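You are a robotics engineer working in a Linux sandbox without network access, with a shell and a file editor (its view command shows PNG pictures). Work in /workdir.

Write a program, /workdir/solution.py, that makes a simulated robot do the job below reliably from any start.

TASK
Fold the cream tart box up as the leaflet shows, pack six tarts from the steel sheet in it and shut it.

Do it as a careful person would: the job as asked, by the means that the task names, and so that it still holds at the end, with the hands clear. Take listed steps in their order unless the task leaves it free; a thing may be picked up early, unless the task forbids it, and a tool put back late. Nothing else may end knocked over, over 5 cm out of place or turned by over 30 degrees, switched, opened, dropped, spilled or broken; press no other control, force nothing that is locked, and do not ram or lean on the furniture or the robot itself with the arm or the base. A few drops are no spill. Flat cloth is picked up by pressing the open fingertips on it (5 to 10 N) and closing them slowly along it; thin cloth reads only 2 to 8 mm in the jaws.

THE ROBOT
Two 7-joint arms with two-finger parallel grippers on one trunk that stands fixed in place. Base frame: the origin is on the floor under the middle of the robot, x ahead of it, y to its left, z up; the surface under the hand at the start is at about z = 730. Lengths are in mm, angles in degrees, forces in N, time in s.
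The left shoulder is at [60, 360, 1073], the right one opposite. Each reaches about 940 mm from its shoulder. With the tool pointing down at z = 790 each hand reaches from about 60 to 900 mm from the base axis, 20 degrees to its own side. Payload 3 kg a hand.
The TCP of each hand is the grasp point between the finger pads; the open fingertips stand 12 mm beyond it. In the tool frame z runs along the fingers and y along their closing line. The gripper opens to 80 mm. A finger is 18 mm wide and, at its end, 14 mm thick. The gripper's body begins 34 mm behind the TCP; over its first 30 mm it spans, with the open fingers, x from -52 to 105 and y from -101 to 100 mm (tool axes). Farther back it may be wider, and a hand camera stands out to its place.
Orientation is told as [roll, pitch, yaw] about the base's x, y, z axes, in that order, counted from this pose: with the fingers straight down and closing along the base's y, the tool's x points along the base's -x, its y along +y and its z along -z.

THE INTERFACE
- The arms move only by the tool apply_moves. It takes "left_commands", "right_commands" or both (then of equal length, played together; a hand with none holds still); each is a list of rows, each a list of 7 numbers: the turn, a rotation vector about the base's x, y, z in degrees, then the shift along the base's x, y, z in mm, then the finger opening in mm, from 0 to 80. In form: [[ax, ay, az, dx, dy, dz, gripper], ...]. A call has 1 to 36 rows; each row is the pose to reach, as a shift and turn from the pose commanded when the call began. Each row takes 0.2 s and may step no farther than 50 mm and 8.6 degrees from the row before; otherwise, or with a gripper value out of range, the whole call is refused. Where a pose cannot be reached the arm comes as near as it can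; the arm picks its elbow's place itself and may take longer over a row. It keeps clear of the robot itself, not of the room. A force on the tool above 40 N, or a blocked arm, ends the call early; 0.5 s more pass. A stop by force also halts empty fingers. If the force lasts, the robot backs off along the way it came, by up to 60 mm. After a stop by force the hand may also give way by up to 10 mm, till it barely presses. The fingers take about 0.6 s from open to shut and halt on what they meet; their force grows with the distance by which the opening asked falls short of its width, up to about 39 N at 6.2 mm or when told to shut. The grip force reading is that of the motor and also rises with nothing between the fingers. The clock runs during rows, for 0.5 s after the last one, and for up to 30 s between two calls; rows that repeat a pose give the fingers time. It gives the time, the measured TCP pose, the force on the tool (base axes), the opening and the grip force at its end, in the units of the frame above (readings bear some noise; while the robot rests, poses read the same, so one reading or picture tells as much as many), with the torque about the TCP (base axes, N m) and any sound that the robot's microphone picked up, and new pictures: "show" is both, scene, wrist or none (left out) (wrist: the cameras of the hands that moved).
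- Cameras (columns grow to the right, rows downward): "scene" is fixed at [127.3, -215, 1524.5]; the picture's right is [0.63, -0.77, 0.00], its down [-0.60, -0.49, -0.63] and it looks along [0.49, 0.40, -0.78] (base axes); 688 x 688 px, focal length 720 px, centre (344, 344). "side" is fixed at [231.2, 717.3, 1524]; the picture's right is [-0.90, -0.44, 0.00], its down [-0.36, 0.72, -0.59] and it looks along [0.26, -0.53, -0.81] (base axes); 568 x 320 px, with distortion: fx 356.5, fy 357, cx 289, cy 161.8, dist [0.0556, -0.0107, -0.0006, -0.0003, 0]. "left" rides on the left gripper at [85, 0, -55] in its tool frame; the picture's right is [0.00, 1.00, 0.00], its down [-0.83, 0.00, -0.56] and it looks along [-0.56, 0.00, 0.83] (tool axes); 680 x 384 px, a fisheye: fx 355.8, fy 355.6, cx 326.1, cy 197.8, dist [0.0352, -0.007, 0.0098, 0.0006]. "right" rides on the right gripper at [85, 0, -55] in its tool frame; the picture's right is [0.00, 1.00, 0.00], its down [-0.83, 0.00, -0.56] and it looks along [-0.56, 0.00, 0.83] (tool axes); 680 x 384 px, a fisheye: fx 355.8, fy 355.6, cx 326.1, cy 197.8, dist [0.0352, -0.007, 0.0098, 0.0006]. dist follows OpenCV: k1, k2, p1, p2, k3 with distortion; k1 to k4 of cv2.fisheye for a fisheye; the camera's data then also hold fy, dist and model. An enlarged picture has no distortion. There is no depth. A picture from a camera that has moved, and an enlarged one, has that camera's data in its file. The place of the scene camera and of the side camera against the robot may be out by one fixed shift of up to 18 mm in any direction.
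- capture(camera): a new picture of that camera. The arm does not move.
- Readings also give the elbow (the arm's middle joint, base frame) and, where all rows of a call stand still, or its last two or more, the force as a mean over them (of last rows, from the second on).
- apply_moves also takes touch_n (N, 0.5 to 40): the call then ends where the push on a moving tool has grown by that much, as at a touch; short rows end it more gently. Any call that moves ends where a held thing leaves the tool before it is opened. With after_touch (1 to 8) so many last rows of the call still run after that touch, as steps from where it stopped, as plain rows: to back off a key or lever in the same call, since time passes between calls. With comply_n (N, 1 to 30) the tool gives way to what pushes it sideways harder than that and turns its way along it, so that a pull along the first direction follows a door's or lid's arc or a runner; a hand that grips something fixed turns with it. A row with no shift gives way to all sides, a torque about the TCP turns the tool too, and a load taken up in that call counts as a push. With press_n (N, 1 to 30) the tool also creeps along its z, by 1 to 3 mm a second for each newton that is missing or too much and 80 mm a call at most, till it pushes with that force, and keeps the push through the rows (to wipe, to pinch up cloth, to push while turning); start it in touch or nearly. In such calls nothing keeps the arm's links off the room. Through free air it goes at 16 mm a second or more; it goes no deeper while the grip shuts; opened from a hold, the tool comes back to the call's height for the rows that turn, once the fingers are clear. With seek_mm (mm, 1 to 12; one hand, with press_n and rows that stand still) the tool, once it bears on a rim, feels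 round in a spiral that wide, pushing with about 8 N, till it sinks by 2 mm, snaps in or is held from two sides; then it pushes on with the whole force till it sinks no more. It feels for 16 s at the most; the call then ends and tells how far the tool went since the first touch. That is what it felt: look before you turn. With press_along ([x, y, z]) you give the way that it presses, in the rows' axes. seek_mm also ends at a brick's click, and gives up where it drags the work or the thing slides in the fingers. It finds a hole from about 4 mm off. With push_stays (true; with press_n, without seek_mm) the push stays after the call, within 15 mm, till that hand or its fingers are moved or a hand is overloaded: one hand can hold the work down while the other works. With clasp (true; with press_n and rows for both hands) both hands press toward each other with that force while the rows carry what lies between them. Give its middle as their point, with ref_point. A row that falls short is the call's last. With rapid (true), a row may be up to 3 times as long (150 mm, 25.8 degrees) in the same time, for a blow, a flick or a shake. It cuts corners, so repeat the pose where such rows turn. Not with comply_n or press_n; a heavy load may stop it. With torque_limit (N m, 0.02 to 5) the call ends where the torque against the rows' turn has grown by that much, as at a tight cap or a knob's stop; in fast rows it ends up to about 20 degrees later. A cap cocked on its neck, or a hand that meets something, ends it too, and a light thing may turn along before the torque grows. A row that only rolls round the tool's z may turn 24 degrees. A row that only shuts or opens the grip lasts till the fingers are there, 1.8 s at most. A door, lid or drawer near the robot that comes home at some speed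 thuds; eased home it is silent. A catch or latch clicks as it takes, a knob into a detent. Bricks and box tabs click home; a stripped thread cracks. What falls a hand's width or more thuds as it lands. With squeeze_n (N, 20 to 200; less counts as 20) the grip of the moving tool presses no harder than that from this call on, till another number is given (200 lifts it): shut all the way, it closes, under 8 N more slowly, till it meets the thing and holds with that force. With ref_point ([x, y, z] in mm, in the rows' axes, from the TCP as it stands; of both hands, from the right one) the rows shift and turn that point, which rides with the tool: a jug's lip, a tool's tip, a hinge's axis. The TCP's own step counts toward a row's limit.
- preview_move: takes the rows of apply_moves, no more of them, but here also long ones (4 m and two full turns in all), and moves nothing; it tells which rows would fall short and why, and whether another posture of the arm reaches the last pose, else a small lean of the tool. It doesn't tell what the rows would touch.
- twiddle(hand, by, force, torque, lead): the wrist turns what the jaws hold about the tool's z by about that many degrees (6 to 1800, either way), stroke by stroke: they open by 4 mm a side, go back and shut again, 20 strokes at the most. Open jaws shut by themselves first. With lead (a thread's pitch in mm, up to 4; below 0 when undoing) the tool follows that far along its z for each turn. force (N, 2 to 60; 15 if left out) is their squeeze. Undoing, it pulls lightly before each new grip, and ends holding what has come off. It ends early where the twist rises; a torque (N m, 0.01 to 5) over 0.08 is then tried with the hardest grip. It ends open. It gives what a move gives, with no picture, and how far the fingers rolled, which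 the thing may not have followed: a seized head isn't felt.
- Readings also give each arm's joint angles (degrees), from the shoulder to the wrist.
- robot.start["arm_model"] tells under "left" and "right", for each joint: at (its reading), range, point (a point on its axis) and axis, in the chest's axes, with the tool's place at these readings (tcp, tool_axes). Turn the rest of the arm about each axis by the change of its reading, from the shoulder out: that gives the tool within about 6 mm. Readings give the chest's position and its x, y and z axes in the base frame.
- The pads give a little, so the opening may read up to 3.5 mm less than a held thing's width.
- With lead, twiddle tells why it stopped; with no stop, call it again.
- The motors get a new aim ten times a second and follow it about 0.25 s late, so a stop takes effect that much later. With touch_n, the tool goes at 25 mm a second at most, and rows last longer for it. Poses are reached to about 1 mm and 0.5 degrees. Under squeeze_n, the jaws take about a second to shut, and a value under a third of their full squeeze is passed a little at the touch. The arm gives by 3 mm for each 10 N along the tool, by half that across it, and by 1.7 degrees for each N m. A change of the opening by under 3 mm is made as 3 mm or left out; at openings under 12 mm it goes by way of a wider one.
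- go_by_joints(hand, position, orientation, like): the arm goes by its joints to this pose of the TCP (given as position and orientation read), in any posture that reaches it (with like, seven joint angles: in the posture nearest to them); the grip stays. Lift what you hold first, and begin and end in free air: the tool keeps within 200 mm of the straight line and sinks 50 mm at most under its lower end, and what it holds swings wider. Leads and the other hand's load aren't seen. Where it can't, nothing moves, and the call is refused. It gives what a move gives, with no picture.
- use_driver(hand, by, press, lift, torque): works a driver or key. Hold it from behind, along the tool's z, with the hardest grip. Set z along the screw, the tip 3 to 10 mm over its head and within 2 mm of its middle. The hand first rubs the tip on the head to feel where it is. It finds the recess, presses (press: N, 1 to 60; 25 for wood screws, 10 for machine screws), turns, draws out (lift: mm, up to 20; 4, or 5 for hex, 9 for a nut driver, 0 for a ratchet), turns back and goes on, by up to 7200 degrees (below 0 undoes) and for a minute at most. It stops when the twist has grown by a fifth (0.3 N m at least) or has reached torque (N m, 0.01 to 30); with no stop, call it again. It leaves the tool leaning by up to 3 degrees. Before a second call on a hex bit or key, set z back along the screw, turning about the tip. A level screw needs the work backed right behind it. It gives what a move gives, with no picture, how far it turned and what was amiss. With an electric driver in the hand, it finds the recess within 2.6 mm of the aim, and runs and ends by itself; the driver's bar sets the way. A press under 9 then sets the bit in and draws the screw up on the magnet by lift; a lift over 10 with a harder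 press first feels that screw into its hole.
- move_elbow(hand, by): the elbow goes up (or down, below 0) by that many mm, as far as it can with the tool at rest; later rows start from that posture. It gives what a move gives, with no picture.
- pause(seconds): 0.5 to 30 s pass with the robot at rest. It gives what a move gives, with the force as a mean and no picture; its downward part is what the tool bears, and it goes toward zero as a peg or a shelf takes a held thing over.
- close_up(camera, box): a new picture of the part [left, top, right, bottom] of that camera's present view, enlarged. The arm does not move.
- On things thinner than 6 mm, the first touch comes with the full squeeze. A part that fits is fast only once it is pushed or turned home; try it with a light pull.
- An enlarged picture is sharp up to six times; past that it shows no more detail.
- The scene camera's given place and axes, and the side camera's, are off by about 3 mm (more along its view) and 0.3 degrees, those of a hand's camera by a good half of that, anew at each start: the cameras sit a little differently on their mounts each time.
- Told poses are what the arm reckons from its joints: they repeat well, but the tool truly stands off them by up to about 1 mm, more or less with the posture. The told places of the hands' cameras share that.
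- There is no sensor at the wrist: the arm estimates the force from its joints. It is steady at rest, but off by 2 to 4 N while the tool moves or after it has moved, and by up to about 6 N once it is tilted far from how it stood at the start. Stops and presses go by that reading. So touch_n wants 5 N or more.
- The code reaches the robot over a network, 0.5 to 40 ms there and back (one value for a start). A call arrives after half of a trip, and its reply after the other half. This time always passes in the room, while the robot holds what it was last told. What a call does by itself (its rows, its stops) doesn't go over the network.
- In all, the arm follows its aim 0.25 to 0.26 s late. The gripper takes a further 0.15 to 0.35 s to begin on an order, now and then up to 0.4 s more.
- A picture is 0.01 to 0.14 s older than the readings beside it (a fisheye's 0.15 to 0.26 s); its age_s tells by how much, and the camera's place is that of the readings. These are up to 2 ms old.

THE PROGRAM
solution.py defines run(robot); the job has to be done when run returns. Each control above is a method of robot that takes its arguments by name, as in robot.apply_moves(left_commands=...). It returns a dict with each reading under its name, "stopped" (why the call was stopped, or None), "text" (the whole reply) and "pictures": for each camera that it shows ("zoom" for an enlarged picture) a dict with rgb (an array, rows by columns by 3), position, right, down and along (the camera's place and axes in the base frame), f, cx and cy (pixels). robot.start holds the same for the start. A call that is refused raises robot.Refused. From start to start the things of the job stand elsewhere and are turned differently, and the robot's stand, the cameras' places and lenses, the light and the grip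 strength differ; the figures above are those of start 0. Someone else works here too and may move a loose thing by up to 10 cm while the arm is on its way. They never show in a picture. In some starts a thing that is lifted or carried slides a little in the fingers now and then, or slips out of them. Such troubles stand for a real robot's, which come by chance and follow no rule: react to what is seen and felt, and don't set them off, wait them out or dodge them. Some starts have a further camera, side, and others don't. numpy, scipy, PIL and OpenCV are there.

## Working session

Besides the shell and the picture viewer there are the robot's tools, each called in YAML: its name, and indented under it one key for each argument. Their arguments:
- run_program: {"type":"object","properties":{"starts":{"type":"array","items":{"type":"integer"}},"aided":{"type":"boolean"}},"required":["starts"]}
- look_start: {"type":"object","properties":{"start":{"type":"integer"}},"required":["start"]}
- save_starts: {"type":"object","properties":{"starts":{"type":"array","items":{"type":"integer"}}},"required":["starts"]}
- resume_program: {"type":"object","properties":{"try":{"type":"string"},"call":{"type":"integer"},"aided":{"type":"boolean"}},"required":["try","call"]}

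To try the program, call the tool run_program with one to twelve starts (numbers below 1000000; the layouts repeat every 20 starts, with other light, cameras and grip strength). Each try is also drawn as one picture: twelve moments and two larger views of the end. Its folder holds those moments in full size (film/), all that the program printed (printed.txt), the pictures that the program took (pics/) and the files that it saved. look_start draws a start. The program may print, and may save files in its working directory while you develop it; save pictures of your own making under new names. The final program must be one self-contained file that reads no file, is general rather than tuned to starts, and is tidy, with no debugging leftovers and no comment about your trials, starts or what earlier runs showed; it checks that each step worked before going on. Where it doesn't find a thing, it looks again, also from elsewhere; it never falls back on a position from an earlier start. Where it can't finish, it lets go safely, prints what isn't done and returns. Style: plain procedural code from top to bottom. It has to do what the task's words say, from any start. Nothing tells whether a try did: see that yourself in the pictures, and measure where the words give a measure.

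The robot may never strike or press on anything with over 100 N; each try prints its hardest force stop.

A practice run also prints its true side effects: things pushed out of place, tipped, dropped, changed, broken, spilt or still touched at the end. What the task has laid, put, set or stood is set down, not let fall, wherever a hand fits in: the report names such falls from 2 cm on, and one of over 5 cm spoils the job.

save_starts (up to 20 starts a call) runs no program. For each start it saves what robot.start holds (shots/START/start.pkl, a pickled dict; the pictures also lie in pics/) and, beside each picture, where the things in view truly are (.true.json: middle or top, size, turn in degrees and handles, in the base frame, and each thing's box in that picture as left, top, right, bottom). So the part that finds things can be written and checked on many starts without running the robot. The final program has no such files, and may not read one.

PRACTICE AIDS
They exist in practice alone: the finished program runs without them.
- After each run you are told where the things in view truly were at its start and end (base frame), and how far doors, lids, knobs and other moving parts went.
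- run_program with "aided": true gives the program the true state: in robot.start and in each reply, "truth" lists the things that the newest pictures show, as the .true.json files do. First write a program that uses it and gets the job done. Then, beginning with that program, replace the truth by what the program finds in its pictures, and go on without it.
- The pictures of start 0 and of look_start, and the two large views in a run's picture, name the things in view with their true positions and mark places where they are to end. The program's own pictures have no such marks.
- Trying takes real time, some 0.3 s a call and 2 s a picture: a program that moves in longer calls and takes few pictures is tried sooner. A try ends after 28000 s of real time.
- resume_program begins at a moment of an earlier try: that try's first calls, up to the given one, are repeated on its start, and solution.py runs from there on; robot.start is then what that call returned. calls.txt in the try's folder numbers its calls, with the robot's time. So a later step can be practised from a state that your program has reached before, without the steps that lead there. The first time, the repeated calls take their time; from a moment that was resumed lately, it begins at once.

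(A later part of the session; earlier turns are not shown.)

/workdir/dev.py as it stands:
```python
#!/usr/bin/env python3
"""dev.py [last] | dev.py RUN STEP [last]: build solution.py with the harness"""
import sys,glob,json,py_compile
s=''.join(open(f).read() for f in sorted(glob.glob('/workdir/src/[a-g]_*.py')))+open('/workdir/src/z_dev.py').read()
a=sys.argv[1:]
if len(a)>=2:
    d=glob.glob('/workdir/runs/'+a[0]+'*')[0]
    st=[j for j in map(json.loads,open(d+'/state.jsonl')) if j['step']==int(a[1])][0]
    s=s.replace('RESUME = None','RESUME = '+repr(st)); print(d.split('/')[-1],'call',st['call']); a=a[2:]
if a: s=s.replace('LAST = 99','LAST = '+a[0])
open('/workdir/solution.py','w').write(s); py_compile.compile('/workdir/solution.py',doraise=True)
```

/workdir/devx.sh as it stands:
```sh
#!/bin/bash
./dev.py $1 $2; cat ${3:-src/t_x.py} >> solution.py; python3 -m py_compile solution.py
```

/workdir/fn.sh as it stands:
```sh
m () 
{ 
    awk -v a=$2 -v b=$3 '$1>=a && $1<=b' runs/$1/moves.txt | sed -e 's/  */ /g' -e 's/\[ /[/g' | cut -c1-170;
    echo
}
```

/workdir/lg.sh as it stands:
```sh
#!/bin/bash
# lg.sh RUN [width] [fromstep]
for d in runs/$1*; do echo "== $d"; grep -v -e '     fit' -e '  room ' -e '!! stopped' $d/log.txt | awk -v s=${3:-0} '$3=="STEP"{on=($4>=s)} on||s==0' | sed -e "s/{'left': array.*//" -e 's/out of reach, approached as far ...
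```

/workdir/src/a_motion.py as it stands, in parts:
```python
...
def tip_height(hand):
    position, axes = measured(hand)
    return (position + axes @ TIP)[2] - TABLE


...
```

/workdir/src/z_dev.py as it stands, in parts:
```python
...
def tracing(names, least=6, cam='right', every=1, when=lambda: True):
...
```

run_program:
  starts: [26,33,25]
  aided: true

```text
start 26: the program ran to its end; ended at 404 s after 186 calls; force stops 0; side effects: none; picture: runs/081_start26/film.png
truly, at the start (base frame, mm): cream tart box middle [495.0, 252.0, 731.0], turned 2.0 degrees; tart middle [569.0, -103.0, 744.0], turned -48.0 degrees; cream tart box inside top [495.0, 253.0, 733.0], turned 2.0 degrees; tart middle [506.0, -19.0, 744.0], turned 27.0 degrees; tart middle [579.0, -29.0, 744.0], turned -23.0 degrees; tart middle [651.0, -39.0, 744.0], turned -73.0 degrees; tart middle [496.0, -93.0, 744.0], turned 2.0 degrees; tart middle [641.0, -113.0, 744.0], turned -98.0 degrees; steel sheet middle [574.0, -66.0, 734.0], turned 82.0 degrees; cream tart box right side middle [609.0, 256.0, 731.0], turned to 0.0 degrees (shut 90.0, open 0.0); cream tart box front wall middle [498.0, 152.0, 731.0], turned to -0.0 degrees (shut 90.0, open 0.0); cream tart box back wall middle [491.0, 351.0, 731.0], turned to -0.0 degrees (shut 90.0, open 0.0); cream tart box right front ear middle [612.0, 154.0, 731.0], turned to -0.0 degrees (shut 90.0, open 0.0); cream tart box wall top middle [499.0, 126.0, 731.0], turned to -0.0 degrees (shut 90.0, open 0.0); cream tart box right back ear middle [605.0, 354.0, 731.0], turned to 0.0 degrees (shut 90.0, open 0.0); cream tart box inner wall middle [500.0, 101.0, 731.0], turned to 0.0 degrees (shut 90.0,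 open 0.0)
truly, at the end (base frame, mm): cream tart box middle [405.0, 232.0, 732.0], turned 20.0 degrees; tart middle [569.0, -103.0, 744.0], turned -48.0 degrees; cream tart box inside top [404.0, 233.0, 733.0], turned 20.0 degrees; tart middle [506.0, -19.0, 744.0], turned 27.0 degrees; tart middle [579.0, -29.0, 744.0], turned -23.0 degrees; tart middle [651.0, -39.0, 744.0], turned -73.0 degrees; tart middle [496.0, -93.0, 744.0], turned 2.0 degrees; tart middle [641.0, -113.0, 744.0], turned -98.0 degrees; cream tart box inner wall middle [433.0, 155.0, 778.0], turned to 63.0 degrees (shut 90.0, open 0.0); cream tart box wall top middle [440.0, 134.0, 770.0], turned to 52.1 degrees (shut 90.0, open 0.0); cream tart box left front ear middle [370.0, 139.0, 756.0], turned to 85.2 degrees (shut 90.0, open 0.0); cream tart box left side middle [317.0, 200.0, 754.0], turned to 85.5 degrees (shut 90.0, open 0.0); cream tart box front wall middle [436.0, 146.0, 749.0], turned to 51.5 degrees (shut 90.0, open 0.0); cream tart box right front ear middle [492.0, 184.0, 757.0], turned to 87.4 degrees (shut 90.0, open 0.0); cream tart box left back ear middle [315.0, 280.0, 756.0], turned to 83.8 degrees (shut 90.0, open 0.0); cream tart box lid middle [340.0, 414.0, 731.0], turned to 0.0 degrees (shut 90.0, open 0.0)
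truly, parts that move: cream tart box right side turns from 90 (shut) to 0 (open) degrees: 0 at the start, 0 to 140.9 on the way, 84.4 at the end; cream tart box front wall turns from 90 (shut) to 0 (open) degrees: -0 at the start, -0 to 90.4 on the way, 51.5 at the end; cream tart box back wall turns from 90 (shut) to 0 (open) degrees: -0 at the start, -0.2 to 0.8 on the way, -0 at the end; cream tart box right front ear turns from 90 (shut) to 0 (open) degrees: -0 at the start, -13.4 to 148.6 on the way, 87.4 at the end; cream tart box wall top turns from 90 (shut) to 0 (open) degrees: -0 at the start, -0 to 97.5 on the way, 52.1 at the end; cream tart box right back ear turns from 90 (shut) to 0 (open) degrees: 0 at the start, -13.4 to 141.8 on the way, 83.1 at the end; cream tart box inner wall turns from 90 (shut) to 0 (open) degrees: 0 at the start, 0 to 108.8 on the way, 63 at the end; cream tart box lid turns from 90 (shut) to 0 (open) degrees: 0 at the start, 0 to 0.1 on the way, 0 at the end
Not done: the box cannot be made out

start 33: the program ran to its end; ended at 668 s after 330 calls; force stops 3, the hardest at 40 N; side effects: none; picture: runs/081_start33/film.png
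truly, at the start (base frame, mm): cream tart box middle [538.0, 154.0, 731.0], turned 34.0 degrees; tart middle [364.0, -165.0, 744.0], turned 94.0 degrees; cream tart box inside top [537.0, 155.0, 733.0], turned 34.0 degrees; tart middle [432.0, -192.0, 744.0], turned 144.0 degrees; tart middle [391.0, -96.0, 744.0], turned 69.0 degrees; tart middle [500.0, -218.0, 744.0], turned -166.0 degrees; tart middle [527.0, -149.0, 744.0], turned 169.0 degrees; tart middle [459.0, -123.0, 744.0], turned 119.0 degrees; cream tart box right side middle [632.0, 218.0, 731.0], turned to 0.0 degrees (shut 90.0, open 0.0); basket middle [455.0, -425.0, 748.0], turned -90.0 degrees; cream tart box right back ear middle [576.0, 299.0, 731.0], turned to 0.0 degrees (shut 90.0, open 0.0); cream tart box right front ear middle [690.0, 134.0, 731.0], turned to -0.0 degrees (shut 90.0, open 0.0); steel sheet middle [446.0, -157.0, 734.0], turned -111.0 degrees; cream tart box back wall middle [482.0, 236.0, 731.0], turned to -0.0 degrees (shut 90.0, open 0.0); cream tart box front wall middle [594.0, 72.0, 731.0], turned to -0.0 degrees (shut 90.0, open 0.0); cream tart box wall top middle [609.0, 50.0, 731.0], turned to -0.0 degrees (shut 90.0, open 0.0)
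truly, at the end (base frame, mm): cream tart box middle [534.0, 221.0, 732.0], turned 67.0 degrees; tart middle [364.0, -165.0, 744.0], turned 94.0 degrees; cream tart box inside top [533.0, 222.0, 733.0], turned 67.0 degrees; tart middle [432.0, -192.0, 744.0], turned 144.0 degrees; tart middle [391.0, -96.0, 744.0], turned 69.0 degrees; tart middle [500.0, -218.0, 744.0], turned -166.0 degrees; tart middle [527.0, -149.0, 744.0], turned 169.0 degrees; tart middle [459.0, -123.0, 744.0], turned 119.0 degrees; cream tart box left back ear middle [438.0, 190.0, 755.0], turned to 84.5 degrees (shut 90.0, open 0.0); cream tart box left side middle [498.0, 137.0, 754.0], turned to 88.6 degrees (shut 90.0, open 0.0); cream tart box right back ear middle [490.0, 313.0, 754.0], turned to 82.4 degrees (shut 90.0, open 0.0); cream tart box right lid wing middle [396.0, 395.0, 732.0], turned to 1.2 degrees (shut 90.0, open 0.0); cream tart box wall top middle [602.0, 192.0, 777.0], turned to 78.3 degrees (shut 90.0, open 0.0); cream tart box left front ear middle [576.0, 133.0, 755.0], turned to 89.6 degrees (shut 90.0, open 0.0); cream tart box right side middle [571.0, 305.0, 754.0], turned to 88.8 degrees (shut 90.0, open 0.0); cream tart box back wall middle [443.0, 260.0, 732.0], turned to -0.0 degrees (shut 90.0, open 0.0)
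truly, parts that move: cream tart box right side turns from 90 (shut) to 0 (open) degrees: 0 at the start, 0 to 142.3 on the way, 88.8 at the end; cream tart box right back ear turns from 90 (shut) to 0 (open) degrees: 0 at the start, -17.6 to 141.2 on the way, 82.4 at the end; cream tart box right front ear turns from 90 (shut) to 0 (open) degrees: -0 at the start, -17.6 to 142.4 on the way, 89.6 at the end; cream tart box back wall turns from 90 (shut) to 0 (open) degrees: -0 at the start, -0.5 to 0.4 on the way, -0 at the end; cream tart box front wall turns from 90 (shut) to 0 (open) degrees: -0 at the start, -0 to 90.4 on the way, 89.5 at the end; cream tart box wall top turns from 90 (shut) to 0 (open) degrees: -0 at the start, -0 to 98 on the way, 78.3 at the end; cream tart box right lid wing turns from 90 (shut) to 0 (open) degrees: 0 at the start, 0 to 1.3 on the way, 1.2 at the end; cream tart box lid flap turns from 90 (shut) to 0 (open) degrees: 0 at the start, 0 to 0.3 on the way, 0.3 at the end
Trouble: stopped in row 13 (left hand): the force on the tool passed its limit at 40 N (the readings are from after the stop); the commanded pose is now the measured one
Trouble: stopped in row 7 (right hand): the force on the tool passed its limit at 40 N (the readings are from after the stop); the commanded pose is now the measured one
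Trouble: stopped in row 4 (left hand): the arm was blocked (forearm on something outside); the commanded pose is now the measured one
Trouble: stopped in row 4 (left hand): the arm was blocked (forearm on something outside); the commanded pose is now the measured one
Trouble: stopped in row 5 (left hand): the force on the tool passed its limit at 40 N (the readings are from after the stop); the commanded pose is now the measured one
Trouble: stopped in row 4 (left hand): the arm was blocked (forearm on something outside); the commanded pose is now the measured one
Trouble: stopped in row 4 (left hand): the arm was blocked (forearm on something outside); the commanded pose is now the measured one
Not done: the left wing does not stay up

start 25: the program ran to its end; ended at 338 s after 151 calls; force stops 0; side effects: none; picture: runs/081_start25/film.png
truly, at the start (base frame, mm): cream tart box middle [411.0, 174.0, 731.0], turned -2.0 degrees; tart middle [553.0, -94.0, 744.0], turned -74.0 degrees; cream tart box inside top [412.0, 176.0, 733.0], turned -2.0 degrees; tart middle [409.0, -72.0, 744.0], turned 26.0 degrees; tart middle [397.0, -145.0, 744.0], turned 1.0 degrees; tart middle [470.0, -156.0, 744.0], turned -49.0 degrees; tart middle [481.0, -83.0, 744.0], turned -24.0 degrees; tart middle [542.0, -167.0, 744.0], turned -99.0 degrees; cream tart box right side middle [526.0, 171.0, 731.0], turned to 0.0 degrees (shut 90.0, open 0.0); cream tart box right back ear middle [528.0, 270.0, 731.0], turned to 0.0 degrees (shut 90.0, open 0.0); cream tart box right front ear middle [522.0, 69.0, 731.0], turned to -0.0 degrees (shut 90.0, open 0.0); leaflet middle [703.0, 292.0, 863.0], turned -96.0 degrees; cream tart box back wall middle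 [414.0, 274.0, 731.0], turned to -0.0 degrees (shut 90.0, open 0.0); cream tart box front wall middle [409.0, 75.0, 731.0], turned to -0.0 degrees (shut 90.0, open 0.0); cream tart box wall top middle [408.0, 49.0, 731.0], turned to -0.0 degrees (shut 90.0, open 0.0); basket middle [455.0, -375.0, 748.0], turned -90.0 degrees
truly, at the end (base frame, mm): cream tart box middle [389.0, 254.0, 731.0], turned 16.0 degrees; tart middle [553.0, -94.0, 744.0], turned -74.0 degrees; cream tart box inside top [389.0, 256.0, 733.0], turned 16.0 degrees; tart middle [409.0, -72.0, 744.0], turned 26.0 degrees; tart middle [397.0, -145.0, 744.0], turned 1.0 degrees; tart middle [470.0, -156.0, 744.0], turned -49.0 degrees; tart middle [481.0, -83.0, 744.0], turned -24.0 degrees; tart middle [542.0, -167.0, 744.0], turned -99.0 degrees; cream tart box left front ear middle [327.0, 130.0, 754.0], turned to -0.9 degrees (shut 90.0, open 0.0); cream tart box left side middle [299.0, 228.0, 754.0], turned to 83.9 degrees (shut 90.0, open 0.0); cream tart box right back ear middle [455.0, 376.0, 754.0], turned to -8.3 degrees (shut 90.0, open 0.0); cream tart box front wall middle [417.0, 159.0, 732.0], turned to 0.1 degrees (shut 90.0, open 0.0); cream tart box lid middle [336.0, 440.0, 731.0], turned to 0.0 degrees (shut 90.0, open 0.0); cream tart box right lid wing middle [435.0, 472.0, 732.0], turned to 0.2 degrees (shut 90.0, open 0.0); cream tart box wall top middle [424.0, 134.0, 732.0], turned to 0.1 degrees (shut 90.0, open 0.0); cream tart box right front ear middle [511.0, 184.0, 754.0], turned to -8.2 degrees (shut 90.0, open 0.0)
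truly, parts that move: cream tart box right side turns from 90 (shut) to 0 (open) degrees: 0 at the start, 0 to 143.1 on the way, 85.4 at the end; cream tart box right back ear turns from 90 (shut) to 0 (open) degrees: 0 at the start, -20 to 0.1 on the way, -8.3 at the end; cream tart box right front ear turns from 90 (shut) to 0 (open) degrees: -0 at the start, -20 to 0.1 on the way, -8.2 at the end; cream tart box back wall turns from 90 (shut) to 0 (open) degrees: -0 at the start, -0.3 to 0.1 on the way, 0 at the end; cream tart box front wall turns from 90 (shut) to 0 (open) degrees: -0 at the start, -0 to 0.1 on the way, 0.1 at the end; cream tart box wall top turns from 90 (shut) to 0 (open) degrees: -0 at the start, -0 to 0.1 on the way, 0.1 at the end; cream tart box right lid wing turns from 90 (shut) to 0 (open) degrees: 0 at the start, 0 to 0.2 on the way, 0.2 at the end; cream tart box lid flap turns from 90 (shut) to 0 (open) degrees: 0 at the start, 0 to 0 on the way, -0 at the end
Trouble: a hand fell short of its aim
On lifting the hands: stopped in row 2 (left hand): the arm was blocked (arm near the other arm); the commanded pose is now the measured one
Trouble: a hand fell short of its aim
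Trouble: a hand fell short of its aim
Trouble: a hand fell short of its aim
On lifting the hands: a hand fell short of its aim
Trouble: a hand fell short of its aim
Not done: the right back ear is not folded in
```

```bash
cd /workdir; ./lg.sh 081 220 2 | sed -e 's/(.*) \(.*\) | TRUE/ T/'
```

```text
== runs/081_start25
 47 114 STEP 2 do_flap left side
 47 114 carry to [410. 407. 28.]
 58 132 located moved 2.4  T (409 408 28 t0) rs=84
 82 201 located moved 2.3  T (407 409 29 t0) ls=85 lbe=-8 lfe=-8 rs=84
 82 201 STEP 3 do_ear right back ear
 82 201 carry to [389. 254. 16.]
 93 223 located moved 1.1  T (389 254 16 t0) ls=85 lbe=-8 lfe=-8 rs=84
 96 229 !! ['left hand : row 9 (row 9: the arm would meet the other arm; short by 20.0 mm and 0.0 degrees)', 'right hand out of reach, approached as far as the arm can: row 9 (row 9: the arm would meet the other arm; sho
 96 232 PRINT Trouble: a hand fell short of its aim
 98 235 PRINT On lifting the hands: stopped in row 2 (left hand): the arm was blocked (arm near the other arm)
 108 254 located moved 0.6  T (389 254 16 t0) ls=85 lbe=-8 lfe=-8 rs=84
 110 259 !! ['left hand : row 9 (row 9: the arm would meet the other arm; short by 19.0 mm and 0.0 degrees)', 'right hand out of reach, approached as far as the arm can: row 9 (row 9: the arm would meet the other arm; sh
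 110 262 PRINT Trouble: a hand fell short of its aim
 115 269 located moved 0.4  T (389 254 16 t0) ls=85 lbe=-8 lfe=-8 rs=84
 117 274 !! ['left hand : row 9 (row 9: the arm would meet the other arm; short by 19.0 mm and 0.0 degrees)', 'right hand out of reach, approached as far as the arm can: row 9 (row 9: the arm would meet the other arm; sh
 117 277 PRINT Trouble: a hand fell short of its aim
 123 286 located moved 0.3  T (389 254 16 t0) ls=85 lbe=-8 lfe=-8 rs=84
 126 293 !! ['left hand : row 9 (row 9: the arm would meet the other arm; short by 19.0 mm and 0.0 degrees)', 'right hand out of reach, approached as far as the arm can: row 9 (row 9: the arm would meet the other arm; sh
 126 296 PRINT Trouble: a hand fell short of its aim
 128 298 !! ['right hand : row 2 (row 2: the arm would meet the other arm; short by 38.0 mm and 0.0 degrees)']
 128 300 PRINT On lifting the hands: a hand fell short of its aim
 138 320 located moved 0.1  T (389 254 16 t0) ls=85 lbe=-8 lfe=-8 rs=84
 140 325 !! ['left hand : row 9 (row 9: the arm would meet the other arm; short by 19.0 mm and 0.0 degrees)', 'right hand out of reach, approached as far as the arm can: row 9 (row 9: the arm would meet the other arm; sh
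 140 328 PRINT Trouble: a hand fell short of its aim
 145 336 located moved 0.2  T (389 254 16 t0) ls=85 lbe=-8 lfe=-8 rs=84
 146 338 PRINT Not done: the right back ear is not folded in
== runs/081_start26
 44 102 STEP 2 do_flap left side
 68 173 located moved 2.0  T (502 255 27 t0) ls=84 rbe=-7 rfe=-7 rs=85
 68 173 STEP 3 do_ear right back ear
 87 215 located moved 7.6  T (507 255 28 t0) ls=84 rbe=84 rfe=-7 rs=79
 87 215 STEP 4 do_ear left back ear
 102 248 located moved 1.7  T (508 255 28 t0) ls=80 lbe=83 rbe=84 rfe=-7 rs=79
 102 248 STEP 5 do_ear right front ear
 117 278 located moved 2.9  T (509 258 28 t0) ls=80 lbe=83 rbe=84 rfe=85 rs=79
 117 278 STEP 6 do_ear left front ear
 117 278 carry to [405. 233. 20.]
 130 299 located moved 1.4  T (404 233 20 t0) ls=80 lbe=83 rbe=84 rfe=85 rs=86
 145 331 located moved 0.5  T (404 233 20 t0) ls=79 lfe=88 lbe=83 rbe=84 rfe=85 rs=85
 145 331 STEP 7 do_front 
 172 386 thickness 9.1
 186 404 PRINT Not done: the box cannot be made out
== runs/081_start33
 43 101 STEP 2 do_flap left side
 67 168 located moved 1.4  T (465 157 29 t0) ls=85 lbe=-6 lfe=-6 rs=84
 67 168 STEP 3 do_ear right back ear
 86 207 located moved 5.6  T (469 157 30 t0) ls=85 lbe=-6 lfe=-6 rs=78 rbe=85
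 86 207 STEP 4 do_ear left back ear
 101 240 located moved 1.8  T (470 157 30 t0) ls=81 lbe=83 lfe=-6 rs=78 rbe=85
 101 240 STEP 5 do_ear right front ear
 101 240 carry to [410. 188. 28.]
 114 260 located moved 1.3  T (410 189 28 t0) ls=81 lbe=83 lfe=-6 rs=84 rbe=85
 122 272 PRINT Trouble: stopped in row 13 (left hand): the force on the tool passed its limit at 40 N
 127 281 located moved 15.8  T (408 204 28 t0) ls=81 lbe=82 lfe=-6 rfe=53 rs=82 rbe=85
 144 313 located moved 0.9  T (408 204 28 t0) ls=81 lbe=82 lfe=-6 rfe=85 rs=78 rbe=85
 144 313 STEP 6 do_ear left front ear
 144 313 carry to [401. 218. 23.]
 155 330 located moved 1.3  T (401 218 23 t0) ls=85 lbe=82 lfe=-6 rfe=85 rs=78 rbe=85
 170 360 located moved 9.7  T (396 226 23 t0) ls=90 lbe=82 lfe=83 rfe=85 rs=78 rbe=85
 185 390 located moved 0.1  T (396 226 23 t0) ls=80 lbe=82 lfe=85 rfe=85 rs=78 rbe=85
 185 390 STEP 7 do_front 
 195 408 PRINT Trouble: stopped in row 7 (right hand): the force on the tool passed its limit at 40 N
 200 422 located moved 0.3  T (396 226 23 t0) ls=80 lbe=82 lfe=85 rfe=85 rs=78 rbe=85
 227 477 thickness 9.2
 231 486 located moved 1.7  T (397 224 23 t0) ls=88 lbe=82 lfe=90 fw=90 wt=76 rfe=90 rs=88 rbe=85 iw=103
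 231 486 STEP 8 do_flap left wing
 231 486 carry to [536. 224. 66.]
 242 506 located moved 1.6  T (536 225 66 t0) ls=90 lbe=82 lfe=90 fw=90 wt=77 rfe=90 rs=88 rbe=84 iw=101
 255 527 PRINT Trouble: stopped in row 4 (left hand): the arm was blocked (forearm on something outside)
 260 539 located moved 1.7  T (535 224 66 t0) ls=90 lbe=82 lfe=90 fw=90 wt=78 lw=1 rfe=90 rs=89 rbe=84 iw=101
 273 561 PRINT Trouble: stopped in row 4 (left hand): the arm was blocked (forearm on something outside)
 278 571 located moved 3.0  T (535 223 67 t0) ls=89 lbe=82 lfe=90 fw=90 wt=78 lw=1 rfe=90 rs=89 rbe=84 iw=101
 288 588 PRINT Trouble: stopped in row 5 (left hand): the force on the tool passed its limit at 40 N
 293 601 located moved 2.3  T (536 224 66 t0) ls=89 lbe=82 lfe=90 fw=90 wt=78 lw=1 rfe=90 rs=89 rbe=84 iw=101
 306 622 PRINT Trouble: stopped in row 4 (left hand): the arm was blocked (forearm on something outside)
 311 634 located moved 2.5  T (534 222 66 t0) ls=89 lbe=82 lfe=90 fw=90 wt=78 lw=1 rfe=90 rs=89 rbe=84 iw=101
 324 655 PRINT Trouble: stopped in row 4 (left hand): the arm was blocked (forearm on something outside)
 329 666 located moved 1.2  T (534 221 67 t0) ls=89 lbe=82 lfe=90 fw=90 wt=78 lw=1 rfe=90 rs=89 rbe=84 iw=101
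 330 668 PRINT Not done: the left wing does not stay up
```

```bash
cd /workdir; . fn.sh; m 081_start33 188 196; m 081_start33 243 256 | cut -c1-120; m 081_start26 160 173 | sed -e 's/ L .*| R/ R/'; tail -6 runs/081_start26/log.txt | cut -c1-150; cat > src/t_x.py <<'EOF'
LAST = 5
tracing(['right side','right front ear'], least=12, when=lambda: 5<tip_height('right')<25 and tip_height('left')<10)
TRIES=1
EOF
./devx.sh 081_start33 5
```

```text
188 400.4 go L* [55.2 91.9 78.3] F [1.2 1.6 0.9] g80.0/0.0 sw 44 ey 512 | R* [-18.2 -197.7 79.9] F [-0.2 1.3 2.3] g0.0/16.6 sw -3 ey -202 | 
191 402.0 press_down L* [54.3 91.7 5.2] F [0.1 0.5 -0.8] g80.0/0.0 sw 60 ey 538 | R [-18.2 -197.5 80.1] F [0. 0.5 2.8] g0.0/16.3 sw -3 ey -202 | 
192 403.5 press_down L* [54.5 91.6 2.9] F [-0.2 5. 22. ] g79.5/0.2 sw 60 ey 539 | R [-18.4 -197.5 80.2] F [-0.3 0.6 2.7] g0.0/16.0 sw -3 ey -202 | 
193 404.2 press_down L* [54.5 91.6 2.9] F [-0.4 5.3 25.5] g79.5/0.0 sw 60 ey 539 | R [-18.5 -197.5 80.3] F [-0.2 0.6 2.5] g0.0/16.4 sw -3 ey -202 | 
194 405.9 skim_height L [54.6 91.6 2.9] F [-0.6 5.7 26.2] g79.5/0.0 sw 60 ey 539 | R* [-18.3 -188. 3.5] F [0.7 1.4 -1.2] g0.0/17.1 sw -4 ey -168 | 
195 407.8 skim_height L [54.6 91.6 3.4] F [1.4 1.3 -0.1] g80.0/0.0 sw 60 ey 538 | R* [-17.1 -187.9 0.8] F [0.6 0.6 -0.9] g0.0/0.1 sw -4 ey -167 | 
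196 410.7 let_go L* [55.3 91.9 99.6] F [-1.1 0.3 -1. ] g80.0/0.1 sw 39 ey 501 | R* [-17.4 -188.3 98.9] F [0.9 2.6 0.4] g0.0/0.1 sw -2 ey -208 | 

243 508.5 go L* [138.1 205.2 140. ] F [2.4 -0.6 -0.6] g36.2/0.0 sw 5 ey 384 | R* [-147.4 203.1 140.3] F [1.5 -0.7 -0.3] 
245 515.1 go L* [137.2 205.2 74.4] F [1.5 0.7 -0.5] g36.2/0.0 sw 44 ey 532 | R* [-58.7 205.4 75. ] F [1.1 1. 0. ] g80.0/
248 516.7 press_down L [137. 205.2 74.5] F [1.6 0.6 -0.4] g36.2/0.0 sw 44 ey 532 | R* [-57.7 204.7 6.2] F [1.1 0.3 0.5] 
249 518.2 press_down L [136.9 205.2 74.6] F [1.6 0.6 -0.4] g36.2/0.1 sw 44 ey 532 | R* [-56.4 204.8 3.4] F [-3.4 0.2 13.
250 519.3 press_down L [136.7 205.2 74.8] F [1.7 0.6 -0.4] g36.2/0.1 sw 44 ey 532 | R* [-55.9 204.8 3.3] F [-7. 0.9 24.1
251 521.0 skim_height L* [137.9 204.8 3.1] F [2.3 -0.3 0.5] g36.2/0.1 sw 61 ey 576 | R [-55.8 204.9 3.3] F [-6.7 0.8 23.
252 522.9 skim_height L* [136.8 204.7 0.3] F [1.9 3.4 6.6] g35.5/0.1 sw 61 ey 581 | R [-55.8 204.9 3.3] F [-6.6 0.8 23.9
253 524.0 skim_height L* [137.5 204.5 1.9] F [0.9 0.6 -0.5] g36.2/0.1 sw 61 ey 580 | R [-55.8 204.9 3.3] F [-6.8 0.8 24.
254 526.1 fold_flap L* [133. 205.3 1.2] F [27.2 1.2 0.7] g36.2/0.1 sw 63 ey 576 | R [-57.5 204.8 2.9] F [-15.8 1.4 28.8]
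255 527.4 fold_flap L* [132.4 205.4 1.8] F [2.1 1.8 -2. ] g36.2/0.0 sw 53 ey 591 | R [-57.6 204.9 3.3] F [2. 1.7 1.9] g8
256 530.3 let_go L* [132.6 205.3 99.7] F [2.4 0.6 -1.8] g36.2/0.1 sw 36 ey 547 | R* [-57.9 204.5 99. ] F [1.8 1.3 0.5] g

160 359.4 roll_front R* [-68.3 -217.6 6.2] F [-1.1 -0.5 -0.1] g38.0/0.0 sw 2 ey -195 | 
161 363.9 roll_front R* [-68.3 -109. 81.9] F [2.1 -1.6 2.3] g37.8/0.0 sw -5 ey -210 | 
162 368.6 roll_front R* [-68.8 -70.6 11.5] F [3. 2. 4.5] g38.4/1.2 sw 3 ey -143 | 
163 370.1 roll_front R* [-68.6 -70.5 11.4] F [3.3 4.5 3.1] g28.8/2.0 sw 3 ey -143 | 
164 371.8 roll_front R* [-68. -70.4 11.9] F [2.7 2.8 4.5] g21.9/16.6 sw 3 ey -144 | 
165 373.7 roll_front R* [-67.9 -71.6 12.4] F [-0.2 1. 4.9] g18.9/21.7 sw 3 ey -145 | 
166 374.8 roll_front R* [-67.9 -71.7 12.4] F [-0.1 0.8 5. ] g18.7/20.9 sw 3 ey -145 | 
167 376.3 roll_front R* [-68.3 -75.4 12.3] F [-2.7 -6.7 9.1] g9.1/30.8 sw 3 ey -145 | 
168 378.6 roll_front R* [-67.8 -76.7 14.6] F [3.7 6. -4.7] g9.1/30.6 sw 3 ey -146 | 
169 381.0 roll_front R* [-69.2 -75.4 12.4] F [-3.4 -6.1 5. ] g9.0/31.0 sw 3 ey -144 | 
170 384.1 roll_front R* [-68.7 -73.6 79.8] F [0.5 0.5 0. ] g30.0/0.1 sw 2 ey -173 | 
171 385.2 lift_off L* [54.9 91.8 6.5] F [0.5 -1.2 -2.7] g79.8/0.1 sw 59 ey 634 | R [-68.3 -73.4 79.8] F [0.2 0.2 -0.3] g30.0/0.1 sw 2 ey -173 | 
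172 386.5 lift_off L* [54.2 92. 82.9] F [-0.3 0. -1. ] g79.8/0.1 sw 52 ey 624 | R [-68.2 -73.5 79.7] F [0.4 0.3 -0.5] g30.0/0.0 sw 2 ey -173 | 
173 390.1 go L* [42.1 191. 280.4] F [0.2 -1.5 -0.8] g79.8/0.1 sw 38 ey 584 | R* [-47.8 -63.6 280. ] F [0.7 -0.5 0.8] g80.0/0.1 sw 2 ey -239 | 

 172   386   thickness 9.1
 176   395      fit (415.7 211.8 20.5)  n 150 spread 0.47 contra 0.24
 179   397      fit (415.6 212.4 20.6)  n 130 spread 0.43 contra 0.24
 182   399      fit (415.1 213.5 20.6)  n 123 spread 0.51 contra 0.39
 185   402      fit (415.1 213.5 20.7)  n 125 spread 0.51 contra 0.38
 186   404 PRINT Not done: the box cannot be made out
081_start33 call 101
```

resume_program:
  try: "081_start33"
  call: 101
  aided: true

```text
start 33: the program ran to its end; ended at 300 s after 60 calls; force stops 0; side effects: none; picture: runs/082_start33/film.png
truly, at the start (base frame, mm): cream tart box middle [538.0, 154.0, 731.0], turned 34.0 degrees; tart middle [364.0, -165.0, 744.0], turned 94.0 degrees; cream tart box inside top [537.0, 155.0, 733.0], turned 34.0 degrees; tart middle [432.0, -192.0, 744.0], turned 144.0 degrees; tart middle [391.0, -96.0, 744.0], turned 69.0 degrees; tart middle [500.0, -218.0, 744.0], turned -166.0 degrees; tart middle [527.0, -149.0, 744.0], turned 169.0 degrees; tart middle [459.0, -123.0, 744.0], turned 119.0 degrees; cream tart box right side middle [632.0, 218.0, 731.0], turned to 0.0 degrees (shut 90.0, open 0.0); basket middle [455.0, -425.0, 748.0], turned -90.0 degrees; cream tart box right back ear middle [576.0, 299.0, 731.0], turned to 0.0 degrees (shut 90.0, open 0.0); cream tart box right front ear middle [690.0, 134.0, 731.0], turned to -0.0 degrees (shut 90.0, open 0.0); steel sheet middle [446.0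, -157.0, 734.0], turned -111.0 degrees; cream tart box back wall middle [482.0, 236.0, 731.0], turned to -0.0 degrees (shut 90.0, open 0.0); cream tart box front wall middle [594.0, 72.0, 731.0], turned to -0.0 degrees (shut 90.0, open 0.0); cream tart box wall top middle [609.0, 50.0, 731.0], turned to -0.0 degrees (shut 90.0, open 0.0)
truly, at the end (base frame, mm): cream tart box middle [410.0, 189.0, 732.0], turned 28.0 degrees; tart middle [364.0, -165.0, 744.0], turned 94.0 degrees; cream tart box inside top [409.0, 190.0, 733.0], turned 28.0 degrees; tart middle [432.0, -192.0, 744.0], turned 144.0 degrees; tart middle [391.0, -96.0, 744.0], turned 69.0 degrees; tart middle [500.0, -218.0, 744.0], turned -166.0 degrees; tart middle [527.0, -149.0, 744.0], turned 169.0 degrees; tart middle [459.0, -123.0, 744.0], turned 119.0 degrees; cream tart box left front ear middle [385.0, 90.0, 760.0], turned to 85.9 degrees (shut 90.0, open 0.0); cream tart box left side middle [325.0, 143.0, 754.0], turned to 77.5 degrees (shut 90.0, open 0.0); cream tart box right back ear middle [436.0, 289.0, 758.0], turned to 82.6 degrees (shut 90.0, open 0.0); cream tart box right lid wing middle [409.0, 411.0, 732.0], turned to 0.2 degrees (shut 90.0, open 0.0); cream tart box left back ear middle [311.0, 221.0, 759.0], turned to 84.8 degrees (shut 90.0, open 0.0); cream tart box lid middle [318.0, 359.0, 731.0], turned to 0.0 degrees (shut 90.0, open 0.0); cream tart box front wall middle [457.0, 101.0, 732.0], turned to 0.0 degrees (shut 90.0, open 0.0); cream tart box wall top middle [469.0, 79.0, 732.0], turned to 0.2 degrees (shut 90.0, open 0.0)
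truly, parts that move: cream tart box right side turns from 90 (shut) to 0 (open) degrees: 0 at the start, 0 to 142.3 on the way, 80.9 at the end; cream tart box right back ear turns from 90 (shut) to 0 (open) degrees: 0 at the start, -17.6 to 141.2 on the way, 82.6 at the end; cream tart box right front ear turns from 90 (shut) to 0 (open) degrees: -0 at the start, -17.6 to -0 on the way, -6.4 at the end; cream tart box back wall turns from 90 (shut) to 0 (open) degrees: -0 at the start, -0.1 to 0.1 on the way, -0 at the end; cream tart box front wall turns from 90 (shut) to 0 (open) degrees: -0 at the start, -0.2 to 0.1 on the way, 0 at the end; cream tart box wall top turns from 90 (shut) to 0 (open) degrees: -0 at the start, -0 to 0.2 on the way, 0.2 at the end; cream tart box right lid wing turns from 90 (shut) to 0 (open) degrees: 0 at the start, 0 to 0.2 on the way, 0.2 at the end; cream tart box lid flap turns from 90 (shut) to 0 (open) degrees: 0 at the start, 0 to 0.1 on the way, 0.1 at the end
The box is folded, packed and shut.
```

```bash
cd /workdir; ./lg.sh 082 200
```

```text
== runs/082_start33
 101 240 STEP 5 do_ear right front ear
 101 240 carry to [410. 188. 28.]
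 114 260 located moved 1.6 (408.7 187.2 28.0) rs=84 ls=80 rbe=82 lbe=82 | TRUE (409 188 28 t0) rs=84 lbe=83 rbe=85 ls=81 lfe=-6
 123 270 tr r [-111.9 -130.6 11.2] F [2. 0. 0.] rs=84
 125 271 tr r [-104.3 -131.7 10.1] F [ 2. -0. 0.] rs=84
 127 272 tr r [ -96.6 -130.9 10.3] F [ 1. 0. -1.] rs=84 rfe=6
 129 272 tr r [ -88.6 -129.5 11. ] F [-0. -0. -2.] rs=84 rfe=16
 131 273 tr r [ -82.3 -126.7 11.2] F [-0. -1. 0.] rs=84 rfe=25
 133 274 tr r [ -75.4 -122.6 10.6] F [-0. -1. -1.] rs=84 rfe=35
 135 274 tr r [ -69.6 -117.4 10.4] F [ 1. -1. -1.] rs=84 rfe=48
 137 275 tr r [ -65.4 -110.4 11.4] F [ 1. -0. 1.] rs=84 rfe=62
 139 276 tr r [ -61. -104.2 12.6] F [-0. 0. 0.] rs=84 rfe=74
 141 276 tr r [-59.2 -97.5 13.3] F [-0. -0. 3.] rs=84 rfe=86
 143 277 tr r [-57.4 -89.4 13.6] F [1. 1. 2.] rs=84 rfe=106
 145 278 tr r [-55.1 -83.6 13.7] F [0. 1. 1.] rs=92 rfe=118
 147 279 tr r [-54.8 -76.6 14.1] F [1. 1. 1.] rs=90 rfe=129
 149 279 tr r [-54.7 -69.4 14.1] F [0. 2. 1.] rs=88 rfe=137
 151 280 tr r [-57.9 -62.7 13.8] F [1. 2. 1.] rs=82 rfe=143
 153 281 tr r [-60.2 -60.3 14.1] F [1. 1. 0.] rs=80 rfe=145
 161 300 located moved 1.2 (409.6 187.3 28.2) rs=77 ls=80 rbe=82 lbe=82 rfe=82 | TRUE (410 189 28 t0) rfe=86 rs=78 lbe=83 rbe=85 ls=81 lfe=-6
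 161 300 PRINT The box is folded, packed and shut.
```

```bash
cd /workdir; grep -rli "click" runs/*/printed.txt runs/*/log.txt 2>/dev/null | head; grep -rhi "click\|sound" runs/*/printed.txt runs/*/log.txt 2>/dev/null | cut -c1-200 | sort | uniq -c | head; grep -n "def roll\|def front\|def lock" lib*.py old/* 2>/dev/null | head -20; . fn.sh; m 081_start33 216 226 | sed -e 's/ L .*| R/ R/'; m 079_start33 228 238 | sed -e 's/ L .*| R/ R/'
```

```text
runs/061_start6/printed.txt
      1    F [-5.6  6.9 14.8] tip [-0.3 36.1 61.4] [1. 3.] t 0 lidflap=78 lid=80 backwall=86 ['heard: click, click'] 
      1 12 F [-1.9 -7.  15.3] tip [  1.5 -75.3  59.9] [1. 3.] t 0 lidflap=78 lid=80 backwall=86 ['heard: click, click'] 
lib4.py:70:def front(dbg=True):
old/lib4.py:70:def front(dbg=True):
216 454.8 roll_front R* [-68.3 -109.6 82.4] F [1.5 0.1 1. ] g37.8/0.1 sw -9 ey -209 | 
217 459.6 roll_front R* [-68.1 -70.8 12.6] F [-0.6 4.3 5.8] g38.5/0.8 sw -1 ey -142 | 
218 460.9 roll_front R* [-68.4 -70. 12.6] F [-0.8 5.6 5.8] g29.5/2.8 sw -1 ey -142 | 
219 462.4 roll_front R* [-67.8 -69.1 13.4] F [1.1 8.4 4. ] g22.5/11.3 sw -1 ey -142 | 
220 463.9 roll_front R* [-67.7 -69.7 13.8] F [-0.1 6.2 5.4] g20.8/19.6 sw -1 ey -144 | 
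221 465.0 roll_front R* [-67.6 -69.8 13.9] F [-0.2 6.1 5.6] g20.8/20.0 sw -1 ey -144 | 
222 466.5 roll_front R* [-67.7 -69.9 13.9] F [-0.1 5.7 5.7] g20.5/19.4 sw -1 ey -144 | 
223 468.8 roll_front R* [-68.5 -76.5 16. ] F [5.3 5.4 -4.3] g9.2/24.2 sw -0 ey -145 | 
224 471.1 roll_front R* [-69.5 -75.5 14.8] F [-4.7 -7.4 12.5] g9.2/24.8 sw -0 ey -144 | 
225 474.6 roll_front R* [-69. -73.8 80.3] F [-1.4 2. 0.3] g30.0/0.1 sw 0 ey -173 | 
226 475.7 lift_off L* [54.8 91.7 6.3] F [0.5 2.3 -1.3] g80.0/0.1 sw 60 ey 538 | R [-68.4 -73.5 80.3] F [-1.8 1.9 0.3] g30.0/0.1 sw 0 ey -173 | 

229 446.3 roll_front R* [-68. -69.7 12. ] F [2.2 6.9 1.1] g29.8/3.2 sw -0 ey -158 | 
230 448.1 roll_front R* [-67.8 -68.7 12.8] F [2.3 8.2 2.4] g22.5/10.9 sw -0 ey -159 | 
231 449.4 roll_front R* [-67.6 -69.7 13.2] F [1. 5.9 3.2] g20.5/19.3 sw -1 ey -161 | 
232 450.5 roll_front R* [-67.5 -70.2 13.2] F [-0. 4.8 3.5] g19.5/21.1 sw -1 ey -161 | 
233 452.0 roll_front R* [-67.5 -70.4 13.2] F [-0.2 4.2 3.4] g19.2/20.5 sw -1 ey -161 | 
234 454.8 roll_front R* [-68.3 -76.3 15.5] F [4.9 5.6 -6.6] g9.2/22.4 sw -0 ey -161 | 
235 457.1 roll_front R* [-69. -75.1 13.8] F [-6. -6. 9.9] g9.2/21.9 sw -0 ey -160 | 
236 460.7 roll_front R* [-68.4 -73.2 80.3] F [-0.2 1.5 0.7] g30.2/0.1 sw -0 ey -191 | 
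237 461.8 lift_off L* [55.3 91.8 6.3] F [-0.2 2.2 -0.4] g80.0/0.0 sw 58 ey 528 | R [-68. -72.9 80. ] F [-0. 1.3 0.8] g30.2/0.1 sw -0 ey -191 | 
238 463.1 lift_off L* [54.5 91.5 83. ] F [-0.1 0.9 -0.8] g80.0/0.1 sw 43 ey 500 | R [-68. -73. 80.] F [-0.4 1.2 0.4] g30.2/0.1 sw -0 ey -191 | 
```

```bash
cd /workdir; sed -n 66,112p lib4.py | cut -c1-220; grep -rh "thick\|gap" runs/0[3-6]*/printed.txt | grep -i "pinch\|lock\|lift\|pull" | cut -c1-170 | tail -20
```

```text
        P=OTHER[W]; xy=(-60*sx,-107*sx)
        move(**{P:[at([*xy,80],lean(OUT[P],0),0)],W:[at([120*sx,100*sx,85],lean(OUT[W],0),0)]})
        press_pin(P,xy,OUT[P],6,0)
        ear(W,sx,sx); ear(W,sx,-sx); up(P,80); truthF()
def front(dbg=True):
    W,P='right','left'; H=np.array([0,-76.5,1.45]); Z=[0,-80,20]; D=Z if dbg else None
    def f(x,y,z,ln=0,g=0):
        R=rot(X,ln)@lean(-X,0); s=np.sign(R[1,1])
        return at([x,y,z],R,g,(0,s*(g/2+14),12))
    move(**{P:[at([55,92,80],lean(X,0),80)],W:[f(-22,-174.3,80)]})
    press_pin(P,(55,92),X,tilt=.7); rp('pin',P)
    x=-18; L=93.8; e=-170.3; r=L-6
    mv(W,[f(x,e-4,4)],mm=15); mv(W,[f(x,e-4,-1.5)],mm=2); z0=tip(W)[2]
    mv(W,[f(x,e-4,z0+.6),f(x,e+1,z0+.6),f(x,e+6,z0+.3)],mm=2.2); rp('push',W,D)
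    mv(W,[f(x,-76.5-np.sqrt(r*r-z*z),z,min(10,z*1.8)) for z in (1,2.5,4,6,8,11,14,18,22,26,30,35,40,45,50)]); rp(' 35',W,Z)
    mv(W,[f(x,-76.5-np.sqrt(L*L-z*z),z-9,10) for z in (45,35,25)]+[f(x,e-8,6,10)],mm=8); rp(' rel',W,D)
    x=-68; L=96.5
    mv(W,[f(x,e-30,5.5,0,38)]+[f(x,e-30,5.5,0,38)]*3,mm=15)
    def a1(th):
        t=np.radians(th); return f(x,-76.5-L*np.cos(t)-1.45*np.sin(t)+1.5,max(5.5,1.45+L*np.sin(t)-11),np.interp(th,[10,30],[0,10]),38)
    mv(W,[a1(t) for t in np.arange(6,51,4)]); rp(' 50',W,D)
    mv(W,[a1(t) for t in np.arange(55,91,5)]); rp(' 90',W,D)
    def a2(th,g=38):
        t=np.radians(th); return f(x,-76.5+40*np.sin(t)-1.45*np.cos(t),46.7+40*np.cos(t)+1.45*np.sin(t),10,g)
    mv(W,[a2(t) for t in np.arange(7.5,46,7.5)]); rp(' a45',W,D)
    mv(W,[a2(t) for t in np.arange(52.5,76,7.5)]); rp(' a75',W,D)
    mv(W,[f(x,-38,z,10,38) for z in (53,49,45,41)]); rp(' z41',W,D)
    mv(W,[f(x,-38,z,ln,38) for z,ln in ((37,10),(33,8),(29,6),(25,4))]); rp(' z25',W,D)
    mv(W,[f(x,-39,z,ln,38) for z,ln in ((20,2),(15,0),(10,0))]); rp(' z10',W,D)
    for g in (28,18,12,0):
        mv(W,[at([x,-73,10],lean(-X,0),g)]*3,squeeze_n=25); rp(' g%d'%g,W,D)
    mv(W,[at([x,-73,10],lean(-X,0),24)]*3); rp(' open',W,D)
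    mv(W,[at([x,-73,80],lean(-X,0),24)],mm=15); up(P,80); rp(' free',W,Z)
def carry(h,p,cam,goals,lift=1.5):
    R=lean(cam,0); P=lambda z,g:at([*p,z],R,g)
    go(**{h:P(85,36)}); mv(h,[P(16,36)],mm=15); mv(h,[P(16,0)]*5,squeeze_n=25); rp('pinch',h)
    w=[P(16+lift,0)]
    for o1,y1 in goals:
        o0=S['F'][0]; y0=psi(); o1=np.array([*o1,730.]); y1=y0+(y1-y0+180)%360-180
        n=int(max(np.linalg.norm(o1-o0)/12,abs(y1-y0)/4))+1
        for i in range(1,n+1):
            S['F']=(o0+(o1-o0)*i/n,rot(UP,y0+(y1-y0)*i/n)); w.append(P(16+lift,0))
    mv(h,w+[P(16,0)]); mv(h,[P(16,36)]*3); mv(h,[P(90,36)],mm=20); truthF()
```

```bash
cd /workdir; grep -B6 -A4 "click" runs/061_start6/printed.txt | cut -c1-200 | head -40; grep -l "heard" runs/*/printed.txt runs/*/log.txt; grep -rh "heard" runs/*/printed.txt runs/*/log.txt | grep -o "heard[^']*" | sort | uniq -c; ls runs/081_start33; tail -3 runs/081_start33/calls.txt
```

```text
135 F [-0.3  1.2  0.9] tip [  0.1  -0.3 132.2] [0. 0.] t 0 lidflap=65 lid=44 [] 
away F [-0.6  0.9  0.3] tip [ -0.   -0.2 132. ] [0. 0.] t 0 lidflap=65 lid=44 [] 
21 F [-1.7  0.2  2.2] tip [-0.3 36.9 65.5] [0. 2.] t 0 lidflap=65 lid=73 backwall=87 [] 
near F [-0.4 -0.8 -0.5] tip [  0.3 -86.5  79.5] [0. 2.] t 0 lidflap=65 lid=74 backwall=87 [] 
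in F [ 0.6 -0.7  0.7] tip [ -0.2 -71.8  69.8] [0. 2.] t 0 lidflap=88 lid=74 backwall=87 [] 
   F [-0.1  1.5  2.1] tip [ 0.  37.7 64.6] [0. 2.] t 0 lidflap=88 lid=74 backwall=87 [] 
12 F [-1.9 -7.  15.3] tip [  1.5 -75.3  59.9] [1. 3.] t 0 lidflap=78 lid=80 backwall=86 ['heard: click, click'] 
   F [-5.6  6.9 14.8] tip [-0.3 36.1 61.4] [1. 3.] t 0 lidflap=78 lid=80 backwall=86 ['heard: click, click'] 
9 F [-1.1 -6.1 13.8] tip [  1.6 -75.5  59.6] [1. 3.] t 0 lidflap=77 lid=80 backwall=86 [] 
away F [-1.   0.   3.3] tip [ 0.2 33.4 53.6] [1. 3.] t 0 lidflap=77 lid=86 backwall=87 [] 
0 F [-3.3  0.5 15.8] tip [ 0.4 33.2 50.5] [1. 3.] t 0 lidflap=77 lid=90 backwall=88 [] 
up10 F [-0.5 -0.2  1.1] tip [-0.6 33.9 58.1] [1. 3.] t 0 lidflap=77 lid=83 backwall=88 [] 
runs/061_start6/printed.txt
      2 heard: click, click
calls.txt
film
film.png
log.txt
moves.txt
pics
printed.txt
solution.py
state.jsonl
328 665.7 s capture
329 665.7 s capture
330 667.6 s apply_moves
```

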